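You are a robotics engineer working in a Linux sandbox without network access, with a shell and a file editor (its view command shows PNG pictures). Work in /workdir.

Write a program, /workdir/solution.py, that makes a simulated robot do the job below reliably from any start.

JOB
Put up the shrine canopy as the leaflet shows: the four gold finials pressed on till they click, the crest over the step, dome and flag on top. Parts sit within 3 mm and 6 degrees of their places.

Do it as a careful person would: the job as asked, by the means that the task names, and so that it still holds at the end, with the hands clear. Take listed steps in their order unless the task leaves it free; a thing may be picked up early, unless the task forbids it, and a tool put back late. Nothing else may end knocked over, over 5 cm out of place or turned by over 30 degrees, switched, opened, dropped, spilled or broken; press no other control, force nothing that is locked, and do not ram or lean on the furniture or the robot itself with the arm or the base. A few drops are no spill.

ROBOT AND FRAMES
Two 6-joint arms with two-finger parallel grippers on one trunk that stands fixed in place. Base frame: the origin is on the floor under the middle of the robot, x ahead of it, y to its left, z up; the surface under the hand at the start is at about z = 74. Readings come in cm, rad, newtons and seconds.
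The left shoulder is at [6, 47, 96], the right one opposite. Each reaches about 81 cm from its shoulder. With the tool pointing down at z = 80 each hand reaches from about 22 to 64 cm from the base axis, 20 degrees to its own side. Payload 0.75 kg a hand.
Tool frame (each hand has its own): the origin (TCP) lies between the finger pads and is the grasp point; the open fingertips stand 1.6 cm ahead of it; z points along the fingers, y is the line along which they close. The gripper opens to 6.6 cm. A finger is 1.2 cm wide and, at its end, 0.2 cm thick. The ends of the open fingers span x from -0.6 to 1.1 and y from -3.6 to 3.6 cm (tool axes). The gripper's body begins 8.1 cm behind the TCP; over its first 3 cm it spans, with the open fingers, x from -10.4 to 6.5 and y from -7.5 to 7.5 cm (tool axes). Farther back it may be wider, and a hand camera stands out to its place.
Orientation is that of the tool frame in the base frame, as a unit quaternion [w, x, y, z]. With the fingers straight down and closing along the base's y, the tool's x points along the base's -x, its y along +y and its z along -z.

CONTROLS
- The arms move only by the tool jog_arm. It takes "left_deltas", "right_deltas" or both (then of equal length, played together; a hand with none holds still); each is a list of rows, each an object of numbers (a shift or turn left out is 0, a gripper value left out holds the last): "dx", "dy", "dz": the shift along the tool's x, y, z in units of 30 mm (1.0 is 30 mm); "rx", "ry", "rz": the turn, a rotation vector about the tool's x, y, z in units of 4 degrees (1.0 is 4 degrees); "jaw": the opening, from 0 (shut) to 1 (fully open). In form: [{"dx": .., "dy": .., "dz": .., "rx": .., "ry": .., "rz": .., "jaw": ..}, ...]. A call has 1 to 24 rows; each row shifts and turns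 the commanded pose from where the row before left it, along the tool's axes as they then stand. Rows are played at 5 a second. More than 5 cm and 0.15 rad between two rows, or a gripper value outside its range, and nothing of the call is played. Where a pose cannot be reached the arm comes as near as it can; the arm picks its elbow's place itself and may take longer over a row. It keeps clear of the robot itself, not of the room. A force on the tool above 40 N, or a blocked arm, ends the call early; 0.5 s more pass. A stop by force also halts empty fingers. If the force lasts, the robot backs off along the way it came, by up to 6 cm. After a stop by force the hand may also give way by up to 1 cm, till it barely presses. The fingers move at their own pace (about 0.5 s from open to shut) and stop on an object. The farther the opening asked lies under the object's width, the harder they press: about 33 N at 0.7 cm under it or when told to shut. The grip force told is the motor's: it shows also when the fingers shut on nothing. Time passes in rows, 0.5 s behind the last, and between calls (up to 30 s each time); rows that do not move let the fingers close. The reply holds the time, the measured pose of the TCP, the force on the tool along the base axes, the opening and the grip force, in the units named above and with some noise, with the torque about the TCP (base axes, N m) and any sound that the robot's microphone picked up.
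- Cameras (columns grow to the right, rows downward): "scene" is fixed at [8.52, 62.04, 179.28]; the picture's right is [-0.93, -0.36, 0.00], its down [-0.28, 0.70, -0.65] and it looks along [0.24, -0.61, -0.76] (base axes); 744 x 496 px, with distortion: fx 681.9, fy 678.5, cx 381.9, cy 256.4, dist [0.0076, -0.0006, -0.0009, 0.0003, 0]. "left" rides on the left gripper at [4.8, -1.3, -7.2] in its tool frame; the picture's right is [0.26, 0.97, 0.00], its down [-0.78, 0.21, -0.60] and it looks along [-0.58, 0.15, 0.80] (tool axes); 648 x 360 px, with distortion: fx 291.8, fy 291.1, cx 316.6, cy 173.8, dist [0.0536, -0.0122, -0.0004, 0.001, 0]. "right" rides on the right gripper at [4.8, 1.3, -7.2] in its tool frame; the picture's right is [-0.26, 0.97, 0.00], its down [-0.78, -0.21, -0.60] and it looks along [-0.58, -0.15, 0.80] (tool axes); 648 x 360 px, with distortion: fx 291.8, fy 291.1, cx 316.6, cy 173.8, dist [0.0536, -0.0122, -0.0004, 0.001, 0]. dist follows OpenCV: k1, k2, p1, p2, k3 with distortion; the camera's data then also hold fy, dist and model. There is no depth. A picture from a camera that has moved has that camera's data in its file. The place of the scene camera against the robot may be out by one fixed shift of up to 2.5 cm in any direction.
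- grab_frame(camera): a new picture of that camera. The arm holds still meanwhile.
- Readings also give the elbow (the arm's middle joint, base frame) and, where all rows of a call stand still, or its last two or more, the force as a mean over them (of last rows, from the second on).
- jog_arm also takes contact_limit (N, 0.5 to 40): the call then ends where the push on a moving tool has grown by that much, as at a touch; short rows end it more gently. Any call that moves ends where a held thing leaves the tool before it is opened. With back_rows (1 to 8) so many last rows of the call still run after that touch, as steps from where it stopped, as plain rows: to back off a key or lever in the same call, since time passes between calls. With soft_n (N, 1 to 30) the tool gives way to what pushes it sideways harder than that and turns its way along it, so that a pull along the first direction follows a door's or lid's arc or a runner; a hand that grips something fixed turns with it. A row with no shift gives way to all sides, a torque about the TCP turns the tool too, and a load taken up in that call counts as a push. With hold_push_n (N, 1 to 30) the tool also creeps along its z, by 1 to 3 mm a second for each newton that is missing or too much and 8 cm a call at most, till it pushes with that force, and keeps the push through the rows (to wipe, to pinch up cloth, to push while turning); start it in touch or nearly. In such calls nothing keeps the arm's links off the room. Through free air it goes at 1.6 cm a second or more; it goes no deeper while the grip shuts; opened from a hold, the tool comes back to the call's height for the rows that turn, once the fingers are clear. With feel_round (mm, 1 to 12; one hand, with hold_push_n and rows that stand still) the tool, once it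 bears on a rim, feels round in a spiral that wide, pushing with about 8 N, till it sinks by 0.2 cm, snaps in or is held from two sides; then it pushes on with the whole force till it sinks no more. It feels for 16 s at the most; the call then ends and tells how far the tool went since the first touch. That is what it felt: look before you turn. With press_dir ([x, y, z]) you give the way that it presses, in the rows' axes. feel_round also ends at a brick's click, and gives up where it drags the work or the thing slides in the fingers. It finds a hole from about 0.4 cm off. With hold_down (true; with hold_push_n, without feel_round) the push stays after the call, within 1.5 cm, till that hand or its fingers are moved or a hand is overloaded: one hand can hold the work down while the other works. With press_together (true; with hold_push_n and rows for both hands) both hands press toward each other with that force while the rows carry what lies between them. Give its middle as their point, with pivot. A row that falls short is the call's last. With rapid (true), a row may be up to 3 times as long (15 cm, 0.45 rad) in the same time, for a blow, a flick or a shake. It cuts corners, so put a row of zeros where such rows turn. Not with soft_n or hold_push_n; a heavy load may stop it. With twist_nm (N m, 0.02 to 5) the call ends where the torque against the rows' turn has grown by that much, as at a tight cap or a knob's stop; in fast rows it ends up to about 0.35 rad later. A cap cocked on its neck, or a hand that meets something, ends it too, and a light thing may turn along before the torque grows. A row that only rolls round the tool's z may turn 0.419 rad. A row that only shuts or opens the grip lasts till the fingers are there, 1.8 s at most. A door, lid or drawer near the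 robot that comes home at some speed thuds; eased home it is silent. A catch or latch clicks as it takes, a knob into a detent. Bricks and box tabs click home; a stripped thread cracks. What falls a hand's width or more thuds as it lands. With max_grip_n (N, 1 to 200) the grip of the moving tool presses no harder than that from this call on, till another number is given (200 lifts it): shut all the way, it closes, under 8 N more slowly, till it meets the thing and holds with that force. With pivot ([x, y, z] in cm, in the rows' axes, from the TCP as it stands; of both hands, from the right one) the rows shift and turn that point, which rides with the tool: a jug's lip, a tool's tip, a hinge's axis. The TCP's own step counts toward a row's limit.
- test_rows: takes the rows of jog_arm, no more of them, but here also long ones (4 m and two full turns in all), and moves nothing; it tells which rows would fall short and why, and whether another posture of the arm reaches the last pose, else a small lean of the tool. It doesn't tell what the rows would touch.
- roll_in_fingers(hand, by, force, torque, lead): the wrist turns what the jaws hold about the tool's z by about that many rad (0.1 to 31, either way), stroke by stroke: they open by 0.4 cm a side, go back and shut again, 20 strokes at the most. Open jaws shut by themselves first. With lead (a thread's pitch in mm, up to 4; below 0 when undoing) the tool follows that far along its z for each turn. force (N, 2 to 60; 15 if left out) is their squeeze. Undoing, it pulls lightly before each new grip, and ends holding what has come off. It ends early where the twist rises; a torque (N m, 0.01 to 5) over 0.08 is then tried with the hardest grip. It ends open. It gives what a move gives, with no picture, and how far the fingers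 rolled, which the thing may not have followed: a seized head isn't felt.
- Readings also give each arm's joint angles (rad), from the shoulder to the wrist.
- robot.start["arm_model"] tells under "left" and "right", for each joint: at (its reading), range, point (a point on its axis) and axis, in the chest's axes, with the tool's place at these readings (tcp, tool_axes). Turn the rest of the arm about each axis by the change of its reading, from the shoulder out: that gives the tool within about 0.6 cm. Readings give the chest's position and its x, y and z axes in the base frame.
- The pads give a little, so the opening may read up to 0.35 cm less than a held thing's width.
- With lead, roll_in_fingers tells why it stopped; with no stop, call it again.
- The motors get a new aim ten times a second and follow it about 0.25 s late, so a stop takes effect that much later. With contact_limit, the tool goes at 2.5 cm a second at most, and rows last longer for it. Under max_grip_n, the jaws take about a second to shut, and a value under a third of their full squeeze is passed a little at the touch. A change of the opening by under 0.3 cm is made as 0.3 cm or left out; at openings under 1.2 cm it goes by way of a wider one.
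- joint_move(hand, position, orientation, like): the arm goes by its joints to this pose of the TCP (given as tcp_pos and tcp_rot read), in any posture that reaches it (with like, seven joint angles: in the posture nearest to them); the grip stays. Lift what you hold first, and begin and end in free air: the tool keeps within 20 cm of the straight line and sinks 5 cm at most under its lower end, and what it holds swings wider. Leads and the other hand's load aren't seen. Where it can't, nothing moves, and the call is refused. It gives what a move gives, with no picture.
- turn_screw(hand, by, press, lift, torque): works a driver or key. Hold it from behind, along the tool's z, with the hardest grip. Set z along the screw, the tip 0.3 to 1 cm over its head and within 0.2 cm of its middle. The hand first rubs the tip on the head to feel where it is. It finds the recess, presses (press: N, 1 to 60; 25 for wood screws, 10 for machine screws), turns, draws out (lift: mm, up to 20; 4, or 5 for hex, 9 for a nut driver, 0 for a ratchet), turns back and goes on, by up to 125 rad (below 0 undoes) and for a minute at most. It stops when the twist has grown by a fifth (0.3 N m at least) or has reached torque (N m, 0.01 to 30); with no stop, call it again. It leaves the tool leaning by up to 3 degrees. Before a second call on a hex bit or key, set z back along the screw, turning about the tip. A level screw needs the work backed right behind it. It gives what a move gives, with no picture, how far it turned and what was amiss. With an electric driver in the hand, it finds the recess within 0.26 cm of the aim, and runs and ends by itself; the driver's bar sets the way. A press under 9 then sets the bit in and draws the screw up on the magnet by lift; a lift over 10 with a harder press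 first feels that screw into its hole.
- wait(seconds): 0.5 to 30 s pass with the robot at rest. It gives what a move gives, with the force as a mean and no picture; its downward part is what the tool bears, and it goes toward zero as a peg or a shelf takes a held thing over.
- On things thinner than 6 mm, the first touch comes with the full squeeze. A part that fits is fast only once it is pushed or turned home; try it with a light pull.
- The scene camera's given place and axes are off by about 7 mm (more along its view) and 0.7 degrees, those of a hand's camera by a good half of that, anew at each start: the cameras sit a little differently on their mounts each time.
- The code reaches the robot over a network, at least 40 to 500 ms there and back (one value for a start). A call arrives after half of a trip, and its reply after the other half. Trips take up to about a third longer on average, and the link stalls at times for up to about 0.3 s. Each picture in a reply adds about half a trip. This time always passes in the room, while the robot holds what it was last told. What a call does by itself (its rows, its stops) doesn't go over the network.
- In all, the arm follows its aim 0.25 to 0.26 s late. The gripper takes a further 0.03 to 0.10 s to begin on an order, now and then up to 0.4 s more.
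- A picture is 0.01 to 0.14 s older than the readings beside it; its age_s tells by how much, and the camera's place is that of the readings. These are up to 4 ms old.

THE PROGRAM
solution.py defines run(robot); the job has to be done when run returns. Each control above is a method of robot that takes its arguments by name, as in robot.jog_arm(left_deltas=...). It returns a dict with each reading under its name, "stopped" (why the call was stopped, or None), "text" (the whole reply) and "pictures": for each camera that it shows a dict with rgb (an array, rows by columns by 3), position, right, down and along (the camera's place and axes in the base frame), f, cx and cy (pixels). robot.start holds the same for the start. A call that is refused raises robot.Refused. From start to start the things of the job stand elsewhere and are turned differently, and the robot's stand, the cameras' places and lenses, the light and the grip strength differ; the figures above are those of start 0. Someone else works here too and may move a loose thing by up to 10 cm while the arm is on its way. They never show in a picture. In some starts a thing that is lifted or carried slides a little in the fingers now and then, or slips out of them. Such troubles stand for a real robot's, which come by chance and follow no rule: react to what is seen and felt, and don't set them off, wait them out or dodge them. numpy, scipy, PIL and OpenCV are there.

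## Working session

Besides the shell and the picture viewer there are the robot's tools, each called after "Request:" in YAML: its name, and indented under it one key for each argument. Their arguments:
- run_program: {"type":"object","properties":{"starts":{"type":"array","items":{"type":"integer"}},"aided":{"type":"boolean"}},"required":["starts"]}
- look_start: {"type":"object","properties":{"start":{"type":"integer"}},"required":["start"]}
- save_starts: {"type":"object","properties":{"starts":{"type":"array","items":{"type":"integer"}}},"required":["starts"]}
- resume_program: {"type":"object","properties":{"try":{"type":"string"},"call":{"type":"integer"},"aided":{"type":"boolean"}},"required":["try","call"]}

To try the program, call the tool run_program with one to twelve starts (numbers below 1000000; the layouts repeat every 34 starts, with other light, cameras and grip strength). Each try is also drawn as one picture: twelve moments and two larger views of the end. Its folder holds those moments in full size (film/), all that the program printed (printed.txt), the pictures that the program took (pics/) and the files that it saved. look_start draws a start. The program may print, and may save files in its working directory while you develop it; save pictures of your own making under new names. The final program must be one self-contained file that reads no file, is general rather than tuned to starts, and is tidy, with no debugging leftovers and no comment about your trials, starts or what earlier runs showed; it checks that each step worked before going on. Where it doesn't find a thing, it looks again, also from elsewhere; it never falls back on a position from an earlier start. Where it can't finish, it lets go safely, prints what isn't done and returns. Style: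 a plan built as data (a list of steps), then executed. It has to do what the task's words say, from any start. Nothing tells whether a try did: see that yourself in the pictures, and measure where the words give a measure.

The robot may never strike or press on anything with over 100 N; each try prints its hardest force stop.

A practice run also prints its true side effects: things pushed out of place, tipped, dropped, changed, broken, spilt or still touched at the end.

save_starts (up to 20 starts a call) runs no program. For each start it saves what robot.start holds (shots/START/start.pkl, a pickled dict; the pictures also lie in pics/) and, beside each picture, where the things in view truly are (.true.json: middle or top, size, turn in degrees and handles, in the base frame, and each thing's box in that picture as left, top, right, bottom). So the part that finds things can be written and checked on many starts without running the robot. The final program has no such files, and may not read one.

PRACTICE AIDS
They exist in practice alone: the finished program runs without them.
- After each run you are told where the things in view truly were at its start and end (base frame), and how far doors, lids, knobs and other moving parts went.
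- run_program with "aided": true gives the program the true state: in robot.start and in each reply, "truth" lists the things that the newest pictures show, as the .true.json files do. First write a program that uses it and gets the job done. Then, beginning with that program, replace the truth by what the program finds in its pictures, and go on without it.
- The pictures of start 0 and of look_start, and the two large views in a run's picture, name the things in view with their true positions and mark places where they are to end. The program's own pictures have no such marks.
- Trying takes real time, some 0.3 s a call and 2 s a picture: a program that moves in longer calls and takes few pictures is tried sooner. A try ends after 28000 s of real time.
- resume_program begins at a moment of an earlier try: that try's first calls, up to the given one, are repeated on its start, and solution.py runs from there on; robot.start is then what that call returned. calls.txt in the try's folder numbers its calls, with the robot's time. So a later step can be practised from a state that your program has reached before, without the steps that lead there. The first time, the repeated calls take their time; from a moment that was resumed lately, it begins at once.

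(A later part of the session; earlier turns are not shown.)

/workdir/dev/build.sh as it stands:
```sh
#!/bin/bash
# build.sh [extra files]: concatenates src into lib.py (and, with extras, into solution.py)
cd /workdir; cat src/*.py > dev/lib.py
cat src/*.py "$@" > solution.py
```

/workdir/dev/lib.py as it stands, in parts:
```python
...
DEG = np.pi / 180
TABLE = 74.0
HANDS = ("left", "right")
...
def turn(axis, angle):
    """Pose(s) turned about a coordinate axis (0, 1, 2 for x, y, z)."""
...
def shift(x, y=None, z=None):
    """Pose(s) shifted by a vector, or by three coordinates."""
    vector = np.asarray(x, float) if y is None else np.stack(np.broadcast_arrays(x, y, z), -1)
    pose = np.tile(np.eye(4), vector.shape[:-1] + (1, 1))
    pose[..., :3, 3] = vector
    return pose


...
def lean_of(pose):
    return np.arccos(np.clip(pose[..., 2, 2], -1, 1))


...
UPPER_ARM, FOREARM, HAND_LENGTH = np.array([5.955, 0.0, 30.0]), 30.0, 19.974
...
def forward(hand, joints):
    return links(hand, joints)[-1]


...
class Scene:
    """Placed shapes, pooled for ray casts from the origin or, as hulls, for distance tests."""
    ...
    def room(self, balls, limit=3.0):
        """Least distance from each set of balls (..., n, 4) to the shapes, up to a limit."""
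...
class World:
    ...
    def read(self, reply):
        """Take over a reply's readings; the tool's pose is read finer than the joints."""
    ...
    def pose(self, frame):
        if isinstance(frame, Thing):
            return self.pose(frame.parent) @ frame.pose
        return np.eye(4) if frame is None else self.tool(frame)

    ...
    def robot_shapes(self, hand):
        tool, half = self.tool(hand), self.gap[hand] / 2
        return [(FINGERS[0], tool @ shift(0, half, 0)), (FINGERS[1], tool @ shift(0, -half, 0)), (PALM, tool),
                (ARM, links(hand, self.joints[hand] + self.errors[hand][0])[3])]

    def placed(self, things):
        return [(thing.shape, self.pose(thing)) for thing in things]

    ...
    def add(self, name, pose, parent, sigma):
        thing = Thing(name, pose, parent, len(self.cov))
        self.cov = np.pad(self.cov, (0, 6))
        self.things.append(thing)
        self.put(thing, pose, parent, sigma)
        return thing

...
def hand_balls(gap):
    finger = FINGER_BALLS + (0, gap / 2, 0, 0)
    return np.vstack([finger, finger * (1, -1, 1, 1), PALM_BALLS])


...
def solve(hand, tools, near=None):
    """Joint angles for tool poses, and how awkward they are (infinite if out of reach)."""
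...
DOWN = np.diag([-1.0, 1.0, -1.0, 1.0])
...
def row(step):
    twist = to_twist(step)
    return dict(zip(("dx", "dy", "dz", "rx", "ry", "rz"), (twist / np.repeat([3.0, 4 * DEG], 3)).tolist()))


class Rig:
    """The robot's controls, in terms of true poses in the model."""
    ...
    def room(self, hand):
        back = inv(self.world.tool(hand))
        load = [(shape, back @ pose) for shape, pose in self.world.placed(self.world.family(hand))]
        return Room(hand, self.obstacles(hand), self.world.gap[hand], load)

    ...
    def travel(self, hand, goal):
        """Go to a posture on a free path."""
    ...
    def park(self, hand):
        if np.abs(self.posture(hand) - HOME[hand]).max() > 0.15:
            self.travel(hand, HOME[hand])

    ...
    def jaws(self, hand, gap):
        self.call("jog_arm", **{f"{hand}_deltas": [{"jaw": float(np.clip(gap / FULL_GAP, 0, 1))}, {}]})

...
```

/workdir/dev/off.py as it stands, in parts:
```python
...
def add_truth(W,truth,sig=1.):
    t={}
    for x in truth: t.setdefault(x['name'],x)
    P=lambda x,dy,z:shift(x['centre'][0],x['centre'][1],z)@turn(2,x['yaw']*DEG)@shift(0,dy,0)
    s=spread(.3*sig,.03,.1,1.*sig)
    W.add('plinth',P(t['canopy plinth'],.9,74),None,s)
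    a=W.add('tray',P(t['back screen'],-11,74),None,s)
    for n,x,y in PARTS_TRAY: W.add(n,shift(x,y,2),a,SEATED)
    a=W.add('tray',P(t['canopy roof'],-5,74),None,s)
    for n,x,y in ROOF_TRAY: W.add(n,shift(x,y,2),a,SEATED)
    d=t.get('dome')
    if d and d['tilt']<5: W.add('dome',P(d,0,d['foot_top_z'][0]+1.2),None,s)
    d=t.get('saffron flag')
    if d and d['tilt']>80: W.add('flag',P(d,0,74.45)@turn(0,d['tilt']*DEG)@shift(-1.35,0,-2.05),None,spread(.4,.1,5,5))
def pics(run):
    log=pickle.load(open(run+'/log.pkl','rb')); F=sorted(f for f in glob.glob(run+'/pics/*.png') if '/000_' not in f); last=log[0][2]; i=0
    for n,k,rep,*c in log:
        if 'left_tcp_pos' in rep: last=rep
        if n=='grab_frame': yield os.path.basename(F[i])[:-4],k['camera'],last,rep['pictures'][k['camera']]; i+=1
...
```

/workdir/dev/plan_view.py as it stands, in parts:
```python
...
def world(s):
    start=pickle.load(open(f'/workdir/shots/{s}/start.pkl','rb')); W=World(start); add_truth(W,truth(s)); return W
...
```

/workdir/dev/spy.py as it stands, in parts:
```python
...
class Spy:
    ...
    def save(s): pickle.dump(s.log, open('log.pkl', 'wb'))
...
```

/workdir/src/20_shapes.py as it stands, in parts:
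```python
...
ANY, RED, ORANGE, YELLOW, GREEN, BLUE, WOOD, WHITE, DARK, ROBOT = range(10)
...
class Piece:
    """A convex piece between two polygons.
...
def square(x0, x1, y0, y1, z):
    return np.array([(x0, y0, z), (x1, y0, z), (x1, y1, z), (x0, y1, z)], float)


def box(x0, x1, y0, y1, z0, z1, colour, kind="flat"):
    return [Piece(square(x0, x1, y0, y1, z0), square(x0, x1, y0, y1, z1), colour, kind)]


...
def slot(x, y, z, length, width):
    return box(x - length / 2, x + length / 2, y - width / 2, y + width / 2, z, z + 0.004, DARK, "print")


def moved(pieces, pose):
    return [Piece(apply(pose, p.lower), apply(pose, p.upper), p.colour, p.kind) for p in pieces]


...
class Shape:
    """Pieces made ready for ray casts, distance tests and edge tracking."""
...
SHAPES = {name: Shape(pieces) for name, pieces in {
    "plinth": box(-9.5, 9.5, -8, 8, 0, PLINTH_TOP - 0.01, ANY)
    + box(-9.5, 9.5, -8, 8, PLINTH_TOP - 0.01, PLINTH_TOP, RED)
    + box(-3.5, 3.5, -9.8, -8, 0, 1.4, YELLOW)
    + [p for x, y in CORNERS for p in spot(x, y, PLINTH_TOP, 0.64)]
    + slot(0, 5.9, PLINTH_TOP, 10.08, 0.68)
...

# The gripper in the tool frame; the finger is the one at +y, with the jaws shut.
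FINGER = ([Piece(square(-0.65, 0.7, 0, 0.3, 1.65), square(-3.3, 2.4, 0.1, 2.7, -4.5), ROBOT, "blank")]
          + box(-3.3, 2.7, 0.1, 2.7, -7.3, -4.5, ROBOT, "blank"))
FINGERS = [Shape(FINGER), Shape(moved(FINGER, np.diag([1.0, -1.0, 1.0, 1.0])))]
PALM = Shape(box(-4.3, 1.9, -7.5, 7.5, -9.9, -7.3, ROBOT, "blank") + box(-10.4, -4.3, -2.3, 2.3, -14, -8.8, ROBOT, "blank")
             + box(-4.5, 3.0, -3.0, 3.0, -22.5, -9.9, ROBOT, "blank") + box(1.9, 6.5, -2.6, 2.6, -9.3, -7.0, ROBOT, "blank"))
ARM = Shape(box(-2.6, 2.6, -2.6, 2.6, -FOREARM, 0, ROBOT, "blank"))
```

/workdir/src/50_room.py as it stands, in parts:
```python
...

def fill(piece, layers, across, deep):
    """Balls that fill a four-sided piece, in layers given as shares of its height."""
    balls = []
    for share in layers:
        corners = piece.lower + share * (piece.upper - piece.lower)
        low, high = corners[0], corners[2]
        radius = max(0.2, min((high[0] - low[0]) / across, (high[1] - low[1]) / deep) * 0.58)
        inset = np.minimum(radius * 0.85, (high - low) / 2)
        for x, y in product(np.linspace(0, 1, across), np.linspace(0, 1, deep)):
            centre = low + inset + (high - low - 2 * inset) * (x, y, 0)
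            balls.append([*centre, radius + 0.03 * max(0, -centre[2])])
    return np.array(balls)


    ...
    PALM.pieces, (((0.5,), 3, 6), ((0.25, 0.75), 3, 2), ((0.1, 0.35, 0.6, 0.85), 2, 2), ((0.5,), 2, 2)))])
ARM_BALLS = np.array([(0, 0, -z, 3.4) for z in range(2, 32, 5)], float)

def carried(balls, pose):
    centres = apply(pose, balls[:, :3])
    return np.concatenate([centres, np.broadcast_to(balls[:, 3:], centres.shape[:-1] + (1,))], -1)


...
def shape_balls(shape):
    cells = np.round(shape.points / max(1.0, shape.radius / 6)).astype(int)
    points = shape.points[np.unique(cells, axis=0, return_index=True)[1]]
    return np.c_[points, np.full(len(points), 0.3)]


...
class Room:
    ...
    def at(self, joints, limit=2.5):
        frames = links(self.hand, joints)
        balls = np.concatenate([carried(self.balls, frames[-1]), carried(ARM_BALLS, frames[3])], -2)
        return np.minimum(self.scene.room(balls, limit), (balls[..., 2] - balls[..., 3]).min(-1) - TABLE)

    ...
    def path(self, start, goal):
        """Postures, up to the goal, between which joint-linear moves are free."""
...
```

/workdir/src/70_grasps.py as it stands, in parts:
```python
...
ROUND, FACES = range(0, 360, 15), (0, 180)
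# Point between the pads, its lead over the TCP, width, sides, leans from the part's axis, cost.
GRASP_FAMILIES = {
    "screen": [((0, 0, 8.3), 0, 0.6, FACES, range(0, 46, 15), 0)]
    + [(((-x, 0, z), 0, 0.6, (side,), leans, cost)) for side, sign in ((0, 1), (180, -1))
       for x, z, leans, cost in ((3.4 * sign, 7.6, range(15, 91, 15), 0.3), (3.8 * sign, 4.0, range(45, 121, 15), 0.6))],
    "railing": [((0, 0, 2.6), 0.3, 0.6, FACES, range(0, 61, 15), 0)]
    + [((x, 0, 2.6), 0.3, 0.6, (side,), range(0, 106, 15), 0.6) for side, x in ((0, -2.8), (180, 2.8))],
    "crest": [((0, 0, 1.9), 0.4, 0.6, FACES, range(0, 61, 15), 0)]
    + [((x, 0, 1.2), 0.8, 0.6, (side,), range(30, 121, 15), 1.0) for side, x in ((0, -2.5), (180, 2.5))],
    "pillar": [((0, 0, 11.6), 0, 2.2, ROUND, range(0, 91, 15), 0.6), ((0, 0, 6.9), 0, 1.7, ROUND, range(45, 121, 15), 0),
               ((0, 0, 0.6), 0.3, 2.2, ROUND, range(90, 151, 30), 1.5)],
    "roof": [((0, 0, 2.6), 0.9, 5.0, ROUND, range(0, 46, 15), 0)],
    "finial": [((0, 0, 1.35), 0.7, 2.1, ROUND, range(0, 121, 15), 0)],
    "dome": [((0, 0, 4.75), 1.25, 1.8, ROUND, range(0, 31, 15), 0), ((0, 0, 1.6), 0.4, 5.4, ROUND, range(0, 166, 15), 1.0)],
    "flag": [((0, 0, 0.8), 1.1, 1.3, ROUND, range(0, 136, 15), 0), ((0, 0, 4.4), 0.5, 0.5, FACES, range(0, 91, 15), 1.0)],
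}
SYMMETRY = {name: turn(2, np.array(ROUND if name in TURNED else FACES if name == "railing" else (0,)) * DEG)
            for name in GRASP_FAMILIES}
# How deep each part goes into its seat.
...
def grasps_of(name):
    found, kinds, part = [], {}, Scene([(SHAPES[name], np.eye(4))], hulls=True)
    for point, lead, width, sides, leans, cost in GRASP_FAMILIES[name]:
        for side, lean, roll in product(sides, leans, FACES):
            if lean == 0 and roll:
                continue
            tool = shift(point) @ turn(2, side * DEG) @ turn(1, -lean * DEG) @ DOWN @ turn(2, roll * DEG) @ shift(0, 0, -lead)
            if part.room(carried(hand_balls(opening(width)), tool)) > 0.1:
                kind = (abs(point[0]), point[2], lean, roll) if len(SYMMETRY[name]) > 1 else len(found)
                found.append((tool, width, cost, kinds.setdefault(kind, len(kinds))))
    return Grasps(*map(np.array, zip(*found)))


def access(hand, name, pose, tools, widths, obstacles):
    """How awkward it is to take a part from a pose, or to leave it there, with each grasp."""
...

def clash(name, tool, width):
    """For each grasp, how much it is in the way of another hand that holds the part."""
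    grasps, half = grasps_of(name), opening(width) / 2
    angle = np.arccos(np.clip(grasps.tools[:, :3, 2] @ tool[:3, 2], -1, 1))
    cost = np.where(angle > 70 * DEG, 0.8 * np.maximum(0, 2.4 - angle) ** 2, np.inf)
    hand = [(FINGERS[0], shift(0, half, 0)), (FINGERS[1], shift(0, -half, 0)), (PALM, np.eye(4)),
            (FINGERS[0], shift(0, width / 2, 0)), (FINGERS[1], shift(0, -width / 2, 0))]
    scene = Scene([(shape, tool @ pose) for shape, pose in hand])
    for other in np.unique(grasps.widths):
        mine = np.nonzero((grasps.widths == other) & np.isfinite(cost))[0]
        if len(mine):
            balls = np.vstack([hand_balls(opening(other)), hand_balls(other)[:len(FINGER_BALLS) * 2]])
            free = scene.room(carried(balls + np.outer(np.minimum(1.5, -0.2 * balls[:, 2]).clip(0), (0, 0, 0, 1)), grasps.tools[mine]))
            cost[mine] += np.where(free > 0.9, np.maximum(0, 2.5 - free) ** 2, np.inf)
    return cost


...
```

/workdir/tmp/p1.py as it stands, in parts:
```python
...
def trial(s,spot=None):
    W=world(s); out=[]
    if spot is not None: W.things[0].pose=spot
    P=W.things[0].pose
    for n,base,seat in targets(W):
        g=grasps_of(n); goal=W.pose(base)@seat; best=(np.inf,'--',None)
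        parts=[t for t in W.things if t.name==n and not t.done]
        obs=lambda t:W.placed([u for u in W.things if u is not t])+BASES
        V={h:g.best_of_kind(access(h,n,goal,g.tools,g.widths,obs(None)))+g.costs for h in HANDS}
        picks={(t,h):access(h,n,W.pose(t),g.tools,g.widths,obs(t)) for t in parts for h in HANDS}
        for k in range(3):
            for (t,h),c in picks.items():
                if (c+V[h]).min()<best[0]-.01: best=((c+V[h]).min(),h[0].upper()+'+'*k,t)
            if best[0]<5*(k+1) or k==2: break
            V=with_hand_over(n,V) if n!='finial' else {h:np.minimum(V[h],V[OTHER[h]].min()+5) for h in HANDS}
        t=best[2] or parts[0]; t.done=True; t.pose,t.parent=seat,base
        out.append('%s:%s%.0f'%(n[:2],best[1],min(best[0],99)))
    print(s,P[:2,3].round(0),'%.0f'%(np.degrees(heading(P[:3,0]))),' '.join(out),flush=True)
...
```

```bash
cd /workdir
python3 - <<'EOF'
s=open('src/20_shapes.py').read()
s=s[:s.index('# The gripper in the tool frame')]+'''# The gripper in the tool frame; the finger is the one at +y, with the jaws shut.
FINGER = ([Piece(square(-0.6, 0.65, 0, 0.25, 1.6), square(-3.1, 2.3, 0.1, 2.65, -4.5), ROBOT, "blank")]
          + box(-3.1, 2.5, 0.1, 2.65, -7.5, -4.5, ROBOT, "blank"))
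FINGERS = [Shape(FINGER), Shape(moved(FINGER, np.diag([1.0, -1.0, 1.0, 1.0])))]
PALM = Shape([p for sides in ((-3.3, 1.8, -7.5, 7.5, -10, -7.5), (-10.4, -3.3, -2.3, 2.3, -14, -9.3),
                              (-3.8, 3.4, -3.2, 3.2, -23, -10), (1.8, 6.5, -2.6, 2.6, -9.3, -6.8))
              for p in box(*sides, ROBOT, "blank")])
ARM = Shape(box(-2.6, 2.6, -2.6, 2.6, -FOREARM, 0, ROBOT, "blank"))


'''
open('src/20_shapes.py','w').write(s)
s=open('src/50_room.py').read()
a=s.index('def fill('); b=s.index('ARM_BALLS =')
s=s[:a]+'''def fill(piece, radius, across, deep, layers):
    """Balls along the faces of a four-sided piece, in layers given as shares of its height."""
    balls = []
    for share in layers:
        low, _, high, _ = piece.lower + share * (piece.upper - piece.lower)
        size = min(radius, 0.55 * (high - low)[:2].min() + 0.05)
        inset = np.minimum(0.85 * size, (high - low) / 2)
        balls += [[*(low + inset + (high - low - 2 * inset) * (x, y, 0)), size]
                  for x, y in product(np.linspace(0, 1, across), np.linspace(0, 1, deep))]
    return np.array(balls)


FINGER_BALLS = np.vstack([fill(FINGER[0], 1.4, 3, 1, (0.03, 0.14, 0.27, 0.44, 0.65, 0.9)), fill(FINGER[1], 1.4, 3, 1, (0.45,))])
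PALM_BALLS = np.vstack([fill(piece, *grid) for piece, grid in zip(PALM.pieces, (
    (0.7, 4, 7, (0.24, 0.76)), (1.5, 3, 2, (0.25, 0.75)), (2.5, 2, 2, (0.1, 0.35, 0.6, 0.85)), (1.4, 2, 2, (0.5,))))])
'''+s[b:]
open('src/50_room.py','w').write(s)
s=open('src/70_grasps.py').read()
a=s.index('GRASP_FAMILIES = {'); b=s.index('SYMMETRY =')
s=s[:a]+'''GRASP_FAMILIES = {
    "screen": [((0, 0, 8.3), 0, 0.6, FACES, range(0, 46, 15), 0)]
    + [((sign * x, 0, z), lead, 0.6, (side,), leans, cost) for side, sign in ((0, -1), (180, 1)) for x, z, lead, leans, cost
       in ((3.4, 7.6, 0, range(15, 91, 15), 0.3), (4.9, 7.6, 0.5, range(45, 91, 15), 1.2), (3.8, 4, 0, range(45, 121, 15), 0.6))],
    "railing": [((0, 0, 2.6), 0.3, 0.6, FACES, range(0, 61, 15), 0)]
    + [((x, 0, 3.25), 1.1, 0.6, FACES, (0, 8, 16), 1.0) for x in (-3, -1.5, 0, 1.5, 3)]
    + [((x, 0, 2.6), 0.3, 0.6, (side,), range(0, 106, 15), 0.6) for side, x in ((0, -2.8), (180, 2.8))],
    "crest": [((0, 0, 1.9), 0.4, 0.6, FACES, range(0, 61, 15), 0)]
    + [((x, 0, 1.2), 0.8, 0.6, (side,), range(30, 121, 15), 1.0) for side, x in ((0, -2.5), (180, 2.5))],
    "pillar": [((0, 0, 11.6), 0, 2.2, ROUND, range(0, 91, 15), 0.6), ((0, 0, 6.9), 0, 1.7, ROUND, range(45, 121, 15), 0),
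               ((0, 0, 0.6), 0.3, 2.2, ROUND, range(90, 151, 30), 1.5)],
    "roof": [((0, 0, 2.6), 0.9, 5.0, ROUND, range(0, 46, 15), 0)],
    "finial": [((0, 0, 1.35), 0.7, 2.1, ROUND, range(0, 121, 15), 0)],
    "dome": [((0, 0, 4.75), 1.25, 1.8, ROUND, range(0, 31, 15), 0), ((0, 0, 1.6), 0.4, 5.4, ROUND, range(0, 166, 15), 1.0)],
    "flag": [((0, 0, 0.8), 1.15, 1.3, ROUND, range(0, 136, 15), 0), ((0, 0, 4.4), 0.5, 0.5, FACES, range(0, 91, 15), 1.0)],
}
'''+s[b:]
s=s.replace("kind = (abs(point[0]), point[2], lean, roll) if len(SYMMETRY[name]) > 1 else len(found)",
"kind = (point[0] * (-1 if side else 1), point[2], lean, roll) if len(SYMMETRY[name]) > 1 else len(found)")
s=s.replace('''def clash(name''','''def leaning(name, pose):
    """Poses from which a part can be taken, and their costs: a plate may lean in its slot."""
    if name in ("screen", "railing") and lean_of(pose) < 10 * DEG:
        return [(pose @ shift(0, 0, -0.7) @ turn(0, lean * DEG) @ shift(0, 0, 0.7), abs(lean) / 3) for lean in (0, 4.5, -4.5)]
    return [(pose, 0)]


def clash(name''')
open('src/70_grasps.py','w').write(s)
s=open('dev/off.py').read()
s=s.replace("P(d,0,74.45)@turn(0,d['tilt']*DEG)","P(d,0,74.53)@turn(0,d['tilt']*DEG)")
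s=s.replace("def pics(run)","""    p=W.things[0].pose; W.add('leaflet',shift(p[0,3]+20,p[1,3],74)@turn(2,-np.pi/2),None,s)
def pics(run)""")
open('dev/off.py','w').write(s)
s=open('tmp/p1.py').read()
s=s.replace("picks={(t,h):access(h,n,W.pose(t),g.tools,g.widths,obs(t)) for t in parts for h in HANDS}","picks={(t,h):np.min([access(h,n,p,g.tools,g.widths,obs(t))+c for p,c in leaning(n,W.pose(t))],0) for t in parts for h in HANDS}")
s=s.replace("out.append('%s:%s%.0f'%(n[:2],best[1],min(best[0],99)))","out.append('%s:%s%.0f'%(n[:2],best[1],best[0]) if best[2] else '%s:<%s%s>'%(n[:2],'pick'*int(min(c.min() for c in picks.values())>99),'place'*int(min(c.min() for c in V.values())>99)))")
open('tmp/p1.py','w').write(s)
EOF
cat > tmp/p2.py <<'EOF'
import sys; sys.path.insert(0,'/workdir/tmp')
from p1 import *
import p1
old=p1.world
def world2(s):
    W=old(s)
    for t in W.things:
        if t.name=='dome': t.pose,t.parent=shift(30,-55,75.2),None
    return W
p1.world=world2
yaw=float(sys.argv[1]); Y=float(sys.argv[2])
for s in map(int,sys.argv[3:]):
    W=world(s); trays=[t for t in W.things if t.name=='tray']; sc=Scene(W.placed(trays),True); B=shape_balls(SHAPES['plinth'])
    X=np.mean([t.pose[0,3] for t in trays])-11; ys=np.arange(15,-40,-1.)
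    free=sc.room(carried(B,shift(X,ys,74)@turn(2,yaw*DEG))); ok=free>min(1.5,free.max()-.01)
    ok&=(ys<trays[0].pose[1,3])&(ys>trays[1].pose[1,3])
    y=ys[ok][np.abs(ys[ok]-Y).argmin()]
    trial(s,shift(X,y,74)@turn(2,yaw*DEG))
EOF
dev/build.sh; (python3 tmp/p2.py -90 0 $(seq 0 16) > tmp/o1 & python3 tmp/p2.py -90 0 $(seq 17 33) | tail -n +2 > tmp/o2; wait); cat tmp/o1 tmp/o2
```

```text
screen 78 78 0.01 | railing 98 49 0.01 | crest 46 46 0.01 | pillar 744 31 0.24 | roof 168 168 0.03 | finial 408 17 0.08 | dome 672 28 0.16 | flag 334 334 0.08 | 
0 [ 33. -19.] -90 sc:L4 ra:R2 ra:L+9 pi:R1 pi:R2 pi:L1 pi:R3 ro:R0 fi:R1 fi:R1 fi:R1 fi:R2 cr:R1 do:R0 fl:<>
1 [42. -2.] -90 sc:L4 ra:L2 ra:<> pi:L1 pi:L3 pi:L1 pi:L1 ro:R0 fi:L2 fi:L4 fi:L1 fi:L2 cr:R1 do:R1 fl:R+10
2 [42.  0.] -90 sc:L4 ra:L2 ra:<> pi:L1 pi:L3 pi:L1 pi:L1 ro:R0 fi:L1 fi:L3 fi:L1 fi:L2 cr:R1
3 [ 41. -15.] -90 sc:L8 ra:L4 ra:R5 pi:L2 pi:R3 pi:L1 pi:R6 ro:R0 fi:R3 fi:R4 fi:L2 fi:L+6 cr:R0 do:R0 fl:<pick>
4 [41.  0.] -90 sc:L1 ra:L2 ra:<> pi:L1 pi:L3 pi:L1 pi:L1 ro:R0 fi:L1 fi:L3 fi:L1 fi:L2 cr:R1 do:R1 fl:<pick>
5 [33. -9.] -90 sc:L2 ra:L2 ra:R4 pi:L1 pi:R3 pi:L1 pi:L2 ro:R0 fi:L2 fi:L4 fi:L1 fi:L3 cr:R0 do:R0 fl:<>
6 [37.  0.] -90 sc:L1 ra:L2 ra:L3 pi:L1 pi:L2 pi:L1 pi:L1 ro:R0 fi:L1 fi:L3 fi:L1 fi:L2 cr:R0
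7 [ 42. -20.] -90 sc:<pick> ra:R3 ra:L+8 pi:R2 pi:R3 pi:L2 pi:L+9 ro:R0 fi:R1 fi:R2 fi:R2 fi:R4 cr:R1 do:R0 fl:<>
8 [40. -5.] -90 sc:L6 ra:L2 ra:<> pi:L1 pi:L3 pi:L1 pi:L2 ro:R0 fi:L2 fi:L4 fi:L1 fi:L3 cr:R0 do:R0 fl:<pick>
9 [38. -5.] -90 sc:L2 ra:L2 ra:<> pi:L1 pi:L3 pi:L1 pi:L1 ro:R0 fi:L2 fi:L4 fi:L1 fi:L3 cr:R0 do:R0 fl:<pick>
10 [46.  0.] -90 sc:<pick> ra:L2 ra:L+12 pi:L1 pi:L3 pi:L1 pi:L1 ro:R1 fi:L2 fi:L4 fi:L1 fi:L3 cr:R1 do:R1 fl:<pick>
11 [37.  0.] -90 sc:L1 ra:L2 ra:L5 pi:L1 pi:L2 pi:L1 pi:L1 ro:R0 fi:L1 fi:L3 fi:L1 fi:L2 cr:R1 do:R1 fl:<>
12 [ 47. -14.] -90 sc:<pick> ra:L+8 ra:<> pi:L3 pi:R5 pi:L1 pi:L+10 ro:R0 fi:L4 fi:R5 fi:L2 fi:L+6 cr:R0 do:R0 fl:<>
13 [37. -8.] -90 sc:L5 ra:L2 ra:R6 pi:L1 pi:R3 pi:L1 pi:L2 ro:R0 fi:L2 fi:R5 fi:L1 fi:L3 cr:R0 do:R0 fl:<pick>
14 [ 38. -13.] -90 sc:L4 ra:L2 ra:R3 pi:L2 pi:R3 pi:L1 pi:L3 ro:R0 fi:L2 fi:R3 fi:L1 fi:L4 cr:R0 do:R0 fl:R+10
15 [42. -3.] -90 sc:L3 ra:L2 ra:<> pi:L1 pi:L3 pi:L1 pi:L1 ro:R0 fi:L2 fi:L4 fi:L1 fi:L3 cr:R1 do:R1 fl:<pick>
16 [35.  0.] -90 sc:L1 ra:L2 ra:L3 pi:L1 pi:L1 pi:L1 pi:L1 ro:R0 fi:L1 fi:L3 fi:L1 fi:L2 cr:R0 do:R0 fl:<pick>
17 [ 32. -17.] -90 sc:L4 ra:L3 ra:R3 pi:R1 pi:R2 pi:L1 pi:R2 ro:R0 fi:R1 fi:R1 fi:L2 fi:R4 cr:R4 do:R0 fl:<>
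18 [33.  0.] -90 sc:L0 ra:L2 ra:L2 pi:L1 pi:L1 pi:L1 pi:L1 ro:R0 fi:L1 fi:L2 fi:L1 fi:L2 cr:R0 do:R0 fl:<pick>
19 [30. -7.] -90 sc:L1 ra:L2 ra:R5 pi:L1 pi:L3 pi:L1 pi:L1 ro:R0 fi:L1 fi:L3 fi:L1 fi:L2 cr:R1 do:R0 fl:<>
20 [42. -4.] -90 sc:L6 ra:L2 ra:<> pi:L1 pi:L4 pi:L1 pi:L2 ro:R0 fi:L2 fi:L5 fi:L1 fi:L3 cr:R0 do:R0 fl:<pick>
21 [35.  0.] -90 sc:L1 ra:L2 ra:L5 pi:L1 pi:L2 pi:L1 pi:L1 ro:R0 fi:L1 fi:L3 fi:L1 fi:L2 cr:R0 do:R0 fl:<pick>
22 [37.  0.] -90 sc:L1 ra:L2 ra:L3 pi:L1 pi:L2 pi:L1 pi:L1 ro:R0 fi:L1 fi:L3 fi:L1 fi:L2 cr:R1 do:R1 fl:<pick>
23 [ 36. -24.] -90 sc:R8 ra:R2 ra:R5 pi:R1 pi:R2 pi:L2 pi:R2 ro:R0 fi:R1 fi:R1 fi:R1 fi:R2 cr:R1 do:R0 fl:<pick>
24 [37. -8.] -90 sc:L3 ra:L2 ra:<> pi:L1 pi:R4 pi:L1 pi:L2 ro:R0 fi:L2 fi:L5 fi:L1 fi:L3 cr:R0 do:R0 fl:<>
25 [ 37. -14.] -90 sc:L4 ra:L2 ra:R3 pi:L2 pi:R2 pi:L1 pi:R3 ro:R0 fi:R2 fi:R3 fi:L2 fi:R4 cr:R0 do:R0
26 [38. -3.] -90 sc:L3 ra:L2 ra:L+10 pi:L1 pi:L3 pi:L1 pi:L1 ro:R0 fi:L1 fi:L3 fi:L1 fi:L2 cr:R0 do:R0 fl:<pick>
27 [ 36. -22.] -90 sc:R5 ra:R3 ra:R6 pi:R1 pi:R2 pi:L2 pi:R2 ro:R0 fi:R1 fi:R1 fi:R2 fi:R3 cr:R1 do:R0
28 [33. -3.] -90 sc:L1 ra:L2 ra:<> pi:L1 pi:L2 pi:L1 pi:L1 ro:R0 fi:L1 fi:L3 fi:L1 fi:L2 cr:R0 do:R0 fl:<pick>
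29 [47.  0.] -90 sc:<pick> ra:L2 ra:<> pi:L1 pi:L4 pi:L1 pi:L2 ro:R1 fi:L2 fi:L4 fi:L1 fi:L3 cr:R1 do:R1 fl:<>
30 [36.  0.] -90 sc:L1 ra:L2 ra:L3 pi:L1 pi:L2 pi:L1 pi:L1 ro:R0 fi:L1 fi:L3 fi:L1 fi:L2 cr:R0 do:R0 fl:<pick>
31 [37. -8.] -90 sc:L3 ra:L2 ra:<> pi:L1 pi:L4 pi:L1 pi:L2 ro:R0 fi:L2 fi:L5 fi:L1 fi:L3 cr:R0 do:R0 fl:<>
32 [40. -9.] -90 sc:L4 ra:L2 ra:<> pi:L1 pi:L6 pi:L1 pi:L2 ro:R0 fi:L2 fi:L+6 fi:L1 fi:L3 cr:R0 do:R0 fl:<>
33 [36.  0.] -90 sc:L1 ra:L2 ra:L5 pi:L1 pi:L2 pi:L1 pi:L1 ro:R0 fi:L1 fi:L3 fi:L1 fi:L2 cr:R0
```

```bash
cd /workdir && cat > tmp/go.py <<'EOF'
def run(robot):
    r=Spy(robot); R=Rig(r); W=R.world
    try:
        for h in HANDS: R.park(h)
        R.jaws('left',.6); R.jaws('right',2.1)
        def tl(p,az,tilt,roll): return shift(p)@turn(2,az*DEG)@turn(1,-tilt*DEG)@DOWN@turn(2,roll*DEG)
        for tL,tR,rollL,rollR,dz in((80,80,0,0,0),(80,80,0,0,3),(80,80,0,90,0),(45,45,0,0,0),(30,30,0,0,0),(15,45,0,0,0),(45,45,0,90,0),(45,45,0,165,0)):
            A=tl((36,2,103),-90,tL,rollL); B=tl((36,-14,103+dz),90,tR,rollR)
            R.park('right'); R.travel('left',solve('left',A)[0]); R.travel('right',solve('right',B)[0])
            T=forward('right',R.aim['right']); d=T[:3,:3].T@np.array([0,1.,0])
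            rows=[row(shift(d*6))]+[row(shift(d*.5))]*23
            rep=r.test_rows(right_deltas=rows); print((tL,tR,rollL,rollR,dz),{k:v for k,v in rep.items() if k not in('pictures','text') and not k.startswith(('left','right','chest'))},rep['text'][:420] if tL==80 and not dz and not rollR else rep['text'][:130])
            sc=Scene(W.robot_shapes('left'),True); print('   model',np.array([sc.room(carried(hand_balls(2.1),T@shift(d*(6+.5*k))),9) for k in range(0,24,2)]).round(1))
    except Exception: traceback.print_exc()
    finally: r.save()
EOF
dev/build.sh dev/spy.py tmp/go.py
```

```text
(no output)
```

Request:
run_program:
  starts: [18]
  aided: true

```text
start 18: the program ran to its end; ended at 100 s after 72 calls; force stops 0; side effects: none; picture: runs/018_start18/film.png
truly, at the start (base frame, cm): canopy plinth middle [43.3, 2.9, 75.4], turned -87.0 degrees; pillar middle [45.9, 40.9, 82.4], turned -87.0 degrees; pillar middle [46.3, 35.3, 82.4], turned -87.0 degrees; pillar middle [46.6, 29.7, 82.4], turned -87.0 degrees; pillar middle [46.9, 24.1, 82.4], turned -87.0 degrees; back screen middle [53.4, 32.9, 80.7], turned -87.0 degrees; side railing middle [38.6, 38.0, 77.2], turned -87.0 degrees; side railing middle [39.3, 26.1, 77.2], turned -87.0 degrees; canopy roof middle [50.1, -27.0, 77.7], turned -87.0 degrees; dome middle [33.7, -11.9, 77.1], turned -87.0 degrees; saffron flag middle [56.1, -9.7, 74.4], turned 81.0 degrees; crest middle [35.9, -34.3, 77.6], turned -87.0 degrees; gold finial middle [31.5, 40.0, 77.7], turned -87.0 degrees; gold finial middle [31.8, 34.4, 77.7], turned -87.0 degrees; gold finial middle [32.1, 28.9, 77.7], turned -87.0 degrees; gold finial middle [32.4, 23.3, 77.7], turned -87.0 degrees
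truly, at the end (base frame, cm): canopy plinth middle [43.3, 2.9, 75.4], turned -87.0 degrees; pillar middle [45.9, 40.9, 82.4], turned -87.0 degrees; pillar middle [46.3, 35.3, 82.4], turned -87.0 degrees; pillar middle [46.6, 29.7, 82.4], turned -87.0 degrees; pillar middle [46.9, 24.1, 82.4], turned -87.0 degrees; back screen middle [53.4, 32.9, 80.7], turned -87.0 degrees; side railing middle [38.6, 38.0, 77.2], turned -87.0 degrees; side railing middle [39.3, 26.1, 77.2], turned -87.0 degrees; canopy roof middle [50.1, -27.0, 77.7], turned -87.0 degrees; dome middle [33.7, -11.9, 77.1], turned -87.0 degrees; saffron flag middle [56.1, -9.7, 74.4], turned 81.0 degrees; crest middle [35.9, -34.3, 77.6], turned -87.0 degrees; gold finial middle [31.5, 40.0, 77.7], turned -87.0 degrees; gold finial middle [31.8, 34.4, 77.7], turned -87.0 degrees; gold finial middle [32.1, 28.9, 77.7], turned -87.0 degrees; gold finial middle [32.4, 23.3, 77.7], turned -87.0 degrees
gold finial', 'centre': [32.4, 23.3, 77.7], 'size': [2.1, 2.1, 3.4], 'yaw': -87.0, 'tilt': 0, 'foot_top_z': [76.0, 79.4]}]} every row is in reach
   model [ 6.   5.1  4.2  3.3  2.3  1.4  0.5 -0.4 -0.8 -1.1 -1.6 -1.6]
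(45, 45, 0, 165, 0) {'stopped': None, 'every row is in reach': '', 'truth': [{'name': 'canopy plinth', 'centre': [43.3, 2.9, 75.4], 'size': [19.0, 17.8, 2.8], 'yaw': -87.0, 'tilt': 0, 'foot_top_z': [74.0, 76.8]}, {'name': 'pillar', 'centre': [45.9, 40.9, 82.4], 'size': [2.2, 2.2, 15.6], 'yaw': -87.0, 'tilt': 0, 'foot_top_z': [74.6, 90.2]}, {'name': 'pillar', 'centre': [46.3, 35.3, 82.4], 'size': [2.2, 2.2, 15.6], 'yaw': -87.0, 'tilt': 0, 'foot_top_z': [74.6, 90.2]}, {'name': 'pillar', 'centre': [46.6, 29.7, 82.4], 'size': [2.2, 2.2, 15.6], 'yaw': -87.0, 'tilt': 0, 'foot_top_z': [74.6, 90.2]}, {'name': 'pillar', 'centre': [46.9, 24.1, 82.4], 'size': [2.2, 2.2, 15.6], 'yaw': -87.0, 'tilt': 0, 'foot_top_z': [74.6, 90.2]}, {'name': 'back screen', 'centre': [53.4, 32.9, 80.7], 'size': [12.0, 0.6, 12.2], 'yaw': -87.0, 'tilt': 0, 'foot_top_z': [74.6, 86.8]}, {'name': 'side railing', 'centre': [38.6, 38.0, 77.2], 'size': [8.8, 0.6, 5.2], 'yaw': -87.0, 'tilt': 0, 'foot_top_z': [74.6, 79.8]}, {'name': 'side railing', 'centre': [39.3, 26.1, 77.2], 'size': [8.8, 0.6, 5.2], 'yaw': -87.0, 'tilt': 0, 'foot_top_z': [74.6, 79.8]}, {'name': 'canopy roof', 'centre': [50.1, -27.0, 77.7], 'size': [19.0, 16.0, 3.4], 'yaw': -87.0, 'tilt': 0, 'foot_top_z': [76.0, 79.4]}, {'name': 'dome', 'centre': [33.7, -11.9, 77.1], 'size': [5.5, 5.5, 6.2], 'yaw': -87.0, 'tilt': 0, 'foot_top_z': [74.0, 80.2]}, {'name': 'saffron flag', 'centre': [56.1, -9.7, 74.4], 'size': [4.0, 1.3, 6.9], 'yaw': 81.0, 'tilt': 96, 'foot_top_z': [73.2, 75.6]}, {'name': 'crest', 'centre': [35.9, -34.3, 77.6], 'size': [8.4, 0.6, 5.2], 'yaw': -87.0, 'tilt': 0, 'foot_top_z': [75.0, 80.2]}, {'name': 'gold finial', 'centre': [31.5, 40.0, 77.7], 'size': [2.1, 2.1, 3.4], 'yaw': -87.0, 'tilt': 0, 'foot_top_z': [76.0, 79.4]}, {'name': 'gold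 finial', 'centre': [31.8, 34.4, 77.7], 'size': [2.1, 2.1, 3.4], 'yaw': -87.0, 'tilt': 0, 'foot_top_z': [76.0, 79.4]}, {'name': 'gold finial', 'centre': [32.1, 28.9, 77.7], 'size': [2.1, 2.1, 3.4], 'yaw': -87.0, 'tilt': 0, 'foot_top_z': [76.0, 79.4]}, {'name': 'gold finial', 'centre': [32.4, 23.3, 77.7], 'size': [2.1, 2.1, 3.4], 'yaw': -87.0, 'tilt': 0, 'foot_top_z': [76.0, 79.4]}]} every row is in reach
   model [ 6.2  5.3  4.3  3.4  2.5  1.6  0.7  0.1 -0.3 -0.6 -1.  -1.4]
```

```bash
cd /workdir && sed -E "s/'truth': \[.*\]\}\]\}//" runs/018_start18/printed.txt | cut -c1-500
```

```text
(80, 80, 0, 0, 0) {'stopped': None, 'every row is in reach': '',  every row is in reach
   model [ 6.4  5.4  4.4  3.4  2.4  1.4  0.5  0.1 -0.3 -0.6 -0.9 -1.1]
(80, 80, 0, 0, 3) {'stopped': None, 'every row is in reach': '',  every row is in reach
   model [ 6.   5.1  4.2  3.7  3.2  2.6  2.1  1.5  1.   0.5 -0.1 -0.6]
(80, 80, 0, 90, 0) {'stopped': None, 'every row is in reach': '',  every row is in reach
   model [ 6.2  5.2  4.2  3.3  2.3  1.3  0.7  0.2 -0.3 -0.4 -0.6 -1. ]
(45, 45, 0, 0, 0) {'stopped': None, 'every row is in reach': '',  every row is in reach
   model [ 5.8  5.1  4.3  3.4  2.5  1.6  0.7 -0.1 -0.4 -0.7 -1.2 -1.9]
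(30, 30, 0, 0, 0) {'stopped': None,  right hand would fall short: row 20, 21, 22, 23, 24 (row 20: the arm would meet the other arm; short by 0.8 cm and 0.0 rad; no cle
   model [ 1.5  0.6 -0.2 -1.1 -2.  -2.8 -2.8 -2.8 -2.8 -2.8 -2.8 -2.8]
(15, 45, 0, 0, 0) {'stopped': None,  right hand would fall short: row 20, 21, 22, 23, 24 (row 20: the arm would meet the other arm; short by 0.7 cm and 0.0 rad; no cle
   model [ 2.3  1.3  0.3 -0.6 -1.6 -2.6 -2.7 -2.8 -2.8 -2.8 -2.8 -2.8]
(45, 45, 0, 90, 0) {'stopped': None, 'every row is in reach': '',  every row is in reach
   model [ 6.   5.1  4.2  3.3  2.3  1.4  0.5 -0.4 -0.8 -1.1 -1.6 -1.6]
(45, 45, 0, 165, 0) {'stopped': None, 'every row is in reach': '',  every row is in reach
   model [ 6.2  5.3  4.3  3.4  2.5  1.6  0.7  0.1 -0.3 -0.6 -1.  -1.4]
```

```bash
cd /workdir && python3 - <<'EOF'
s=open('src/70_grasps.py').read()
s=s.replace("np.where(angle > 70 * DEG, 0.8 * np.maximum(0, 2.4 - angle) ** 2, np.inf)","np.where(angle > 50 * DEG, 0.5 * np.maximum(0, 2.2 - angle) ** 2, np.inf)")
s=s.replace("np.minimum(1.5, -0.2 * balls[:, 2]).clip(0)","np.clip(-0.1 * balls[:, 2], 0, 0.8)").replace("np.where(free > 0.9, np.maximum(0, 2.5 - free) ** 2, np.inf)","np.where(free > 0.6, np.maximum(0, 2.2 - free) ** 2, np.inf)")
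s=s.replace("[:40]:","[:60]:")
open('src/70_grasps.py','w').write(s)
s=open('src/50_room.py').read()
s=s.replace("(balls[..., 2] - balls[..., 3]).min(-1) - TABLE)","(balls[..., 2] - balls[..., 3]).min(-1) - TABLE + 0.25)")
open('src/50_room.py','w').write(s)
EOF
dev/build.sh; (python3 tmp/p2.py -90 0 $(seq 0 16) > tmp/o1 & python3 tmp/p2.py -90 0 $(seq 17 33) | tail -n +2 > tmp/o2; wait); cat tmp/o1 tmp/o2 | cut -d' ' -f1-9,19- | sed -E 's/ pi:.* (fl:.*)/ \1/'
```

```text
screen 78 78 0.01 | railing 98 49 0.02 0.27 | roof 168 168 0.03 | finial 408 17 0.08 | dome 672 28 0.17 | flag 334 334 0.09 | 
0 [ 33. -19.] -90 sc:L4 ra:R2 ra:L+8 fl:R+12
1 [42. -2.] -90 sc:L4 ra:L2 ra:L+10 fl:R+8
2 [42.  0.] -90 sc:L4 ra:L2 ra:L+10 pi:L1
3 [ 41. -15.] -90 sc:L8 ra:L4 ra:R5 fl:<pick>
4 [41.  0.] -90 sc:L1 ra:L2 ra:L+10 fl:<pick>
5 [33. -9.] -90 sc:L2 ra:L2 ra:R4 fl:R+10
6 [37.  0.] -90 sc:L1 ra:L2 ra:L3 pi:L1
7 [ 42. -20.] -90 sc:<pick> ra:R3 ra:L+8 fl:<>
8 [40. -5.] -90 sc:L6 ra:L2 ra:L+10 fl:R+11
9 [38. -5.] -90 sc:L2 ra:L2 ra:L+10 fl:<pick>
10 [46.  0.] -90 sc:<pick> ra:L2 ra:L+9 fl:<pick>
11 [37.  0.] -90 sc:L1 ra:L2 ra:L5 fl:R+9
12 [ 47. -14.] -90 sc:<pick> ra:L+8 ra:L+11 fl:R+12
13 [37. -8.] -90 sc:L5 ra:L2 ra:R6 fl:<pick>
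14 [ 38. -13.] -90 sc:L4 ra:L2 ra:R3 fl:R+9
15 [42. -3.] -90 sc:L3 ra:L2 ra:L+10 fl:R+9
16 [35.  0.] -90 sc:L1 ra:L2 ra:L3 fl:R+13
17 [ 32. -17.] -90 sc:L4 ra:L3 ra:R3 fl:R+9
18 [33.  0.] -90 sc:L0 ra:L2 ra:L2 fl:R+8
19 [30. -7.] -90 sc:L1 ra:L2 ra:R5 fl:R+8
20 [42. -4.] -90 sc:L6 ra:L2 ra:L+10 fl:<pick>
21 [35.  0.] -90 sc:L1 ra:L2 ra:L5 fl:<pick>
22 [37.  0.] -90 sc:L1 ra:L2 ra:L3 fl:<pick>
23 [ 36. -24.] -90 sc:R8 ra:R2 ra:R5 fl:<>
24 [37. -8.] -90 sc:L3 ra:L2 ra:L+10 fl:R+8
25 [ 37. -14.] -90 sc:L4 ra:L2 ra:R3 pi:L2 do:R0
26 [38. -3.] -90 sc:L3 ra:L2 ra:L+9 fl:<pick>
27 [ 36. -22.] -90 sc:R5 ra:R3 ra:R6 pi:R1 do:R0
28 [33. -3.] -90 sc:L1 ra:L2 ra:L+10 fl:<pick>
29 [47.  0.] -90 sc:<pick> ra:L2 ra:L+10 fl:R+9
30 [36.  0.] -90 sc:L1 ra:L2 ra:L3 fl:<pick>
31 [37. -8.] -90 sc:L3 ra:L2 ra:L+10 fl:R+10
32 [40. -9.] -90 sc:L4 ra:L2 ra:L+10 fl:R+10
33 [36.  0.] -90 sc:L1 ra:L2 ra:L5 pi:L1
```

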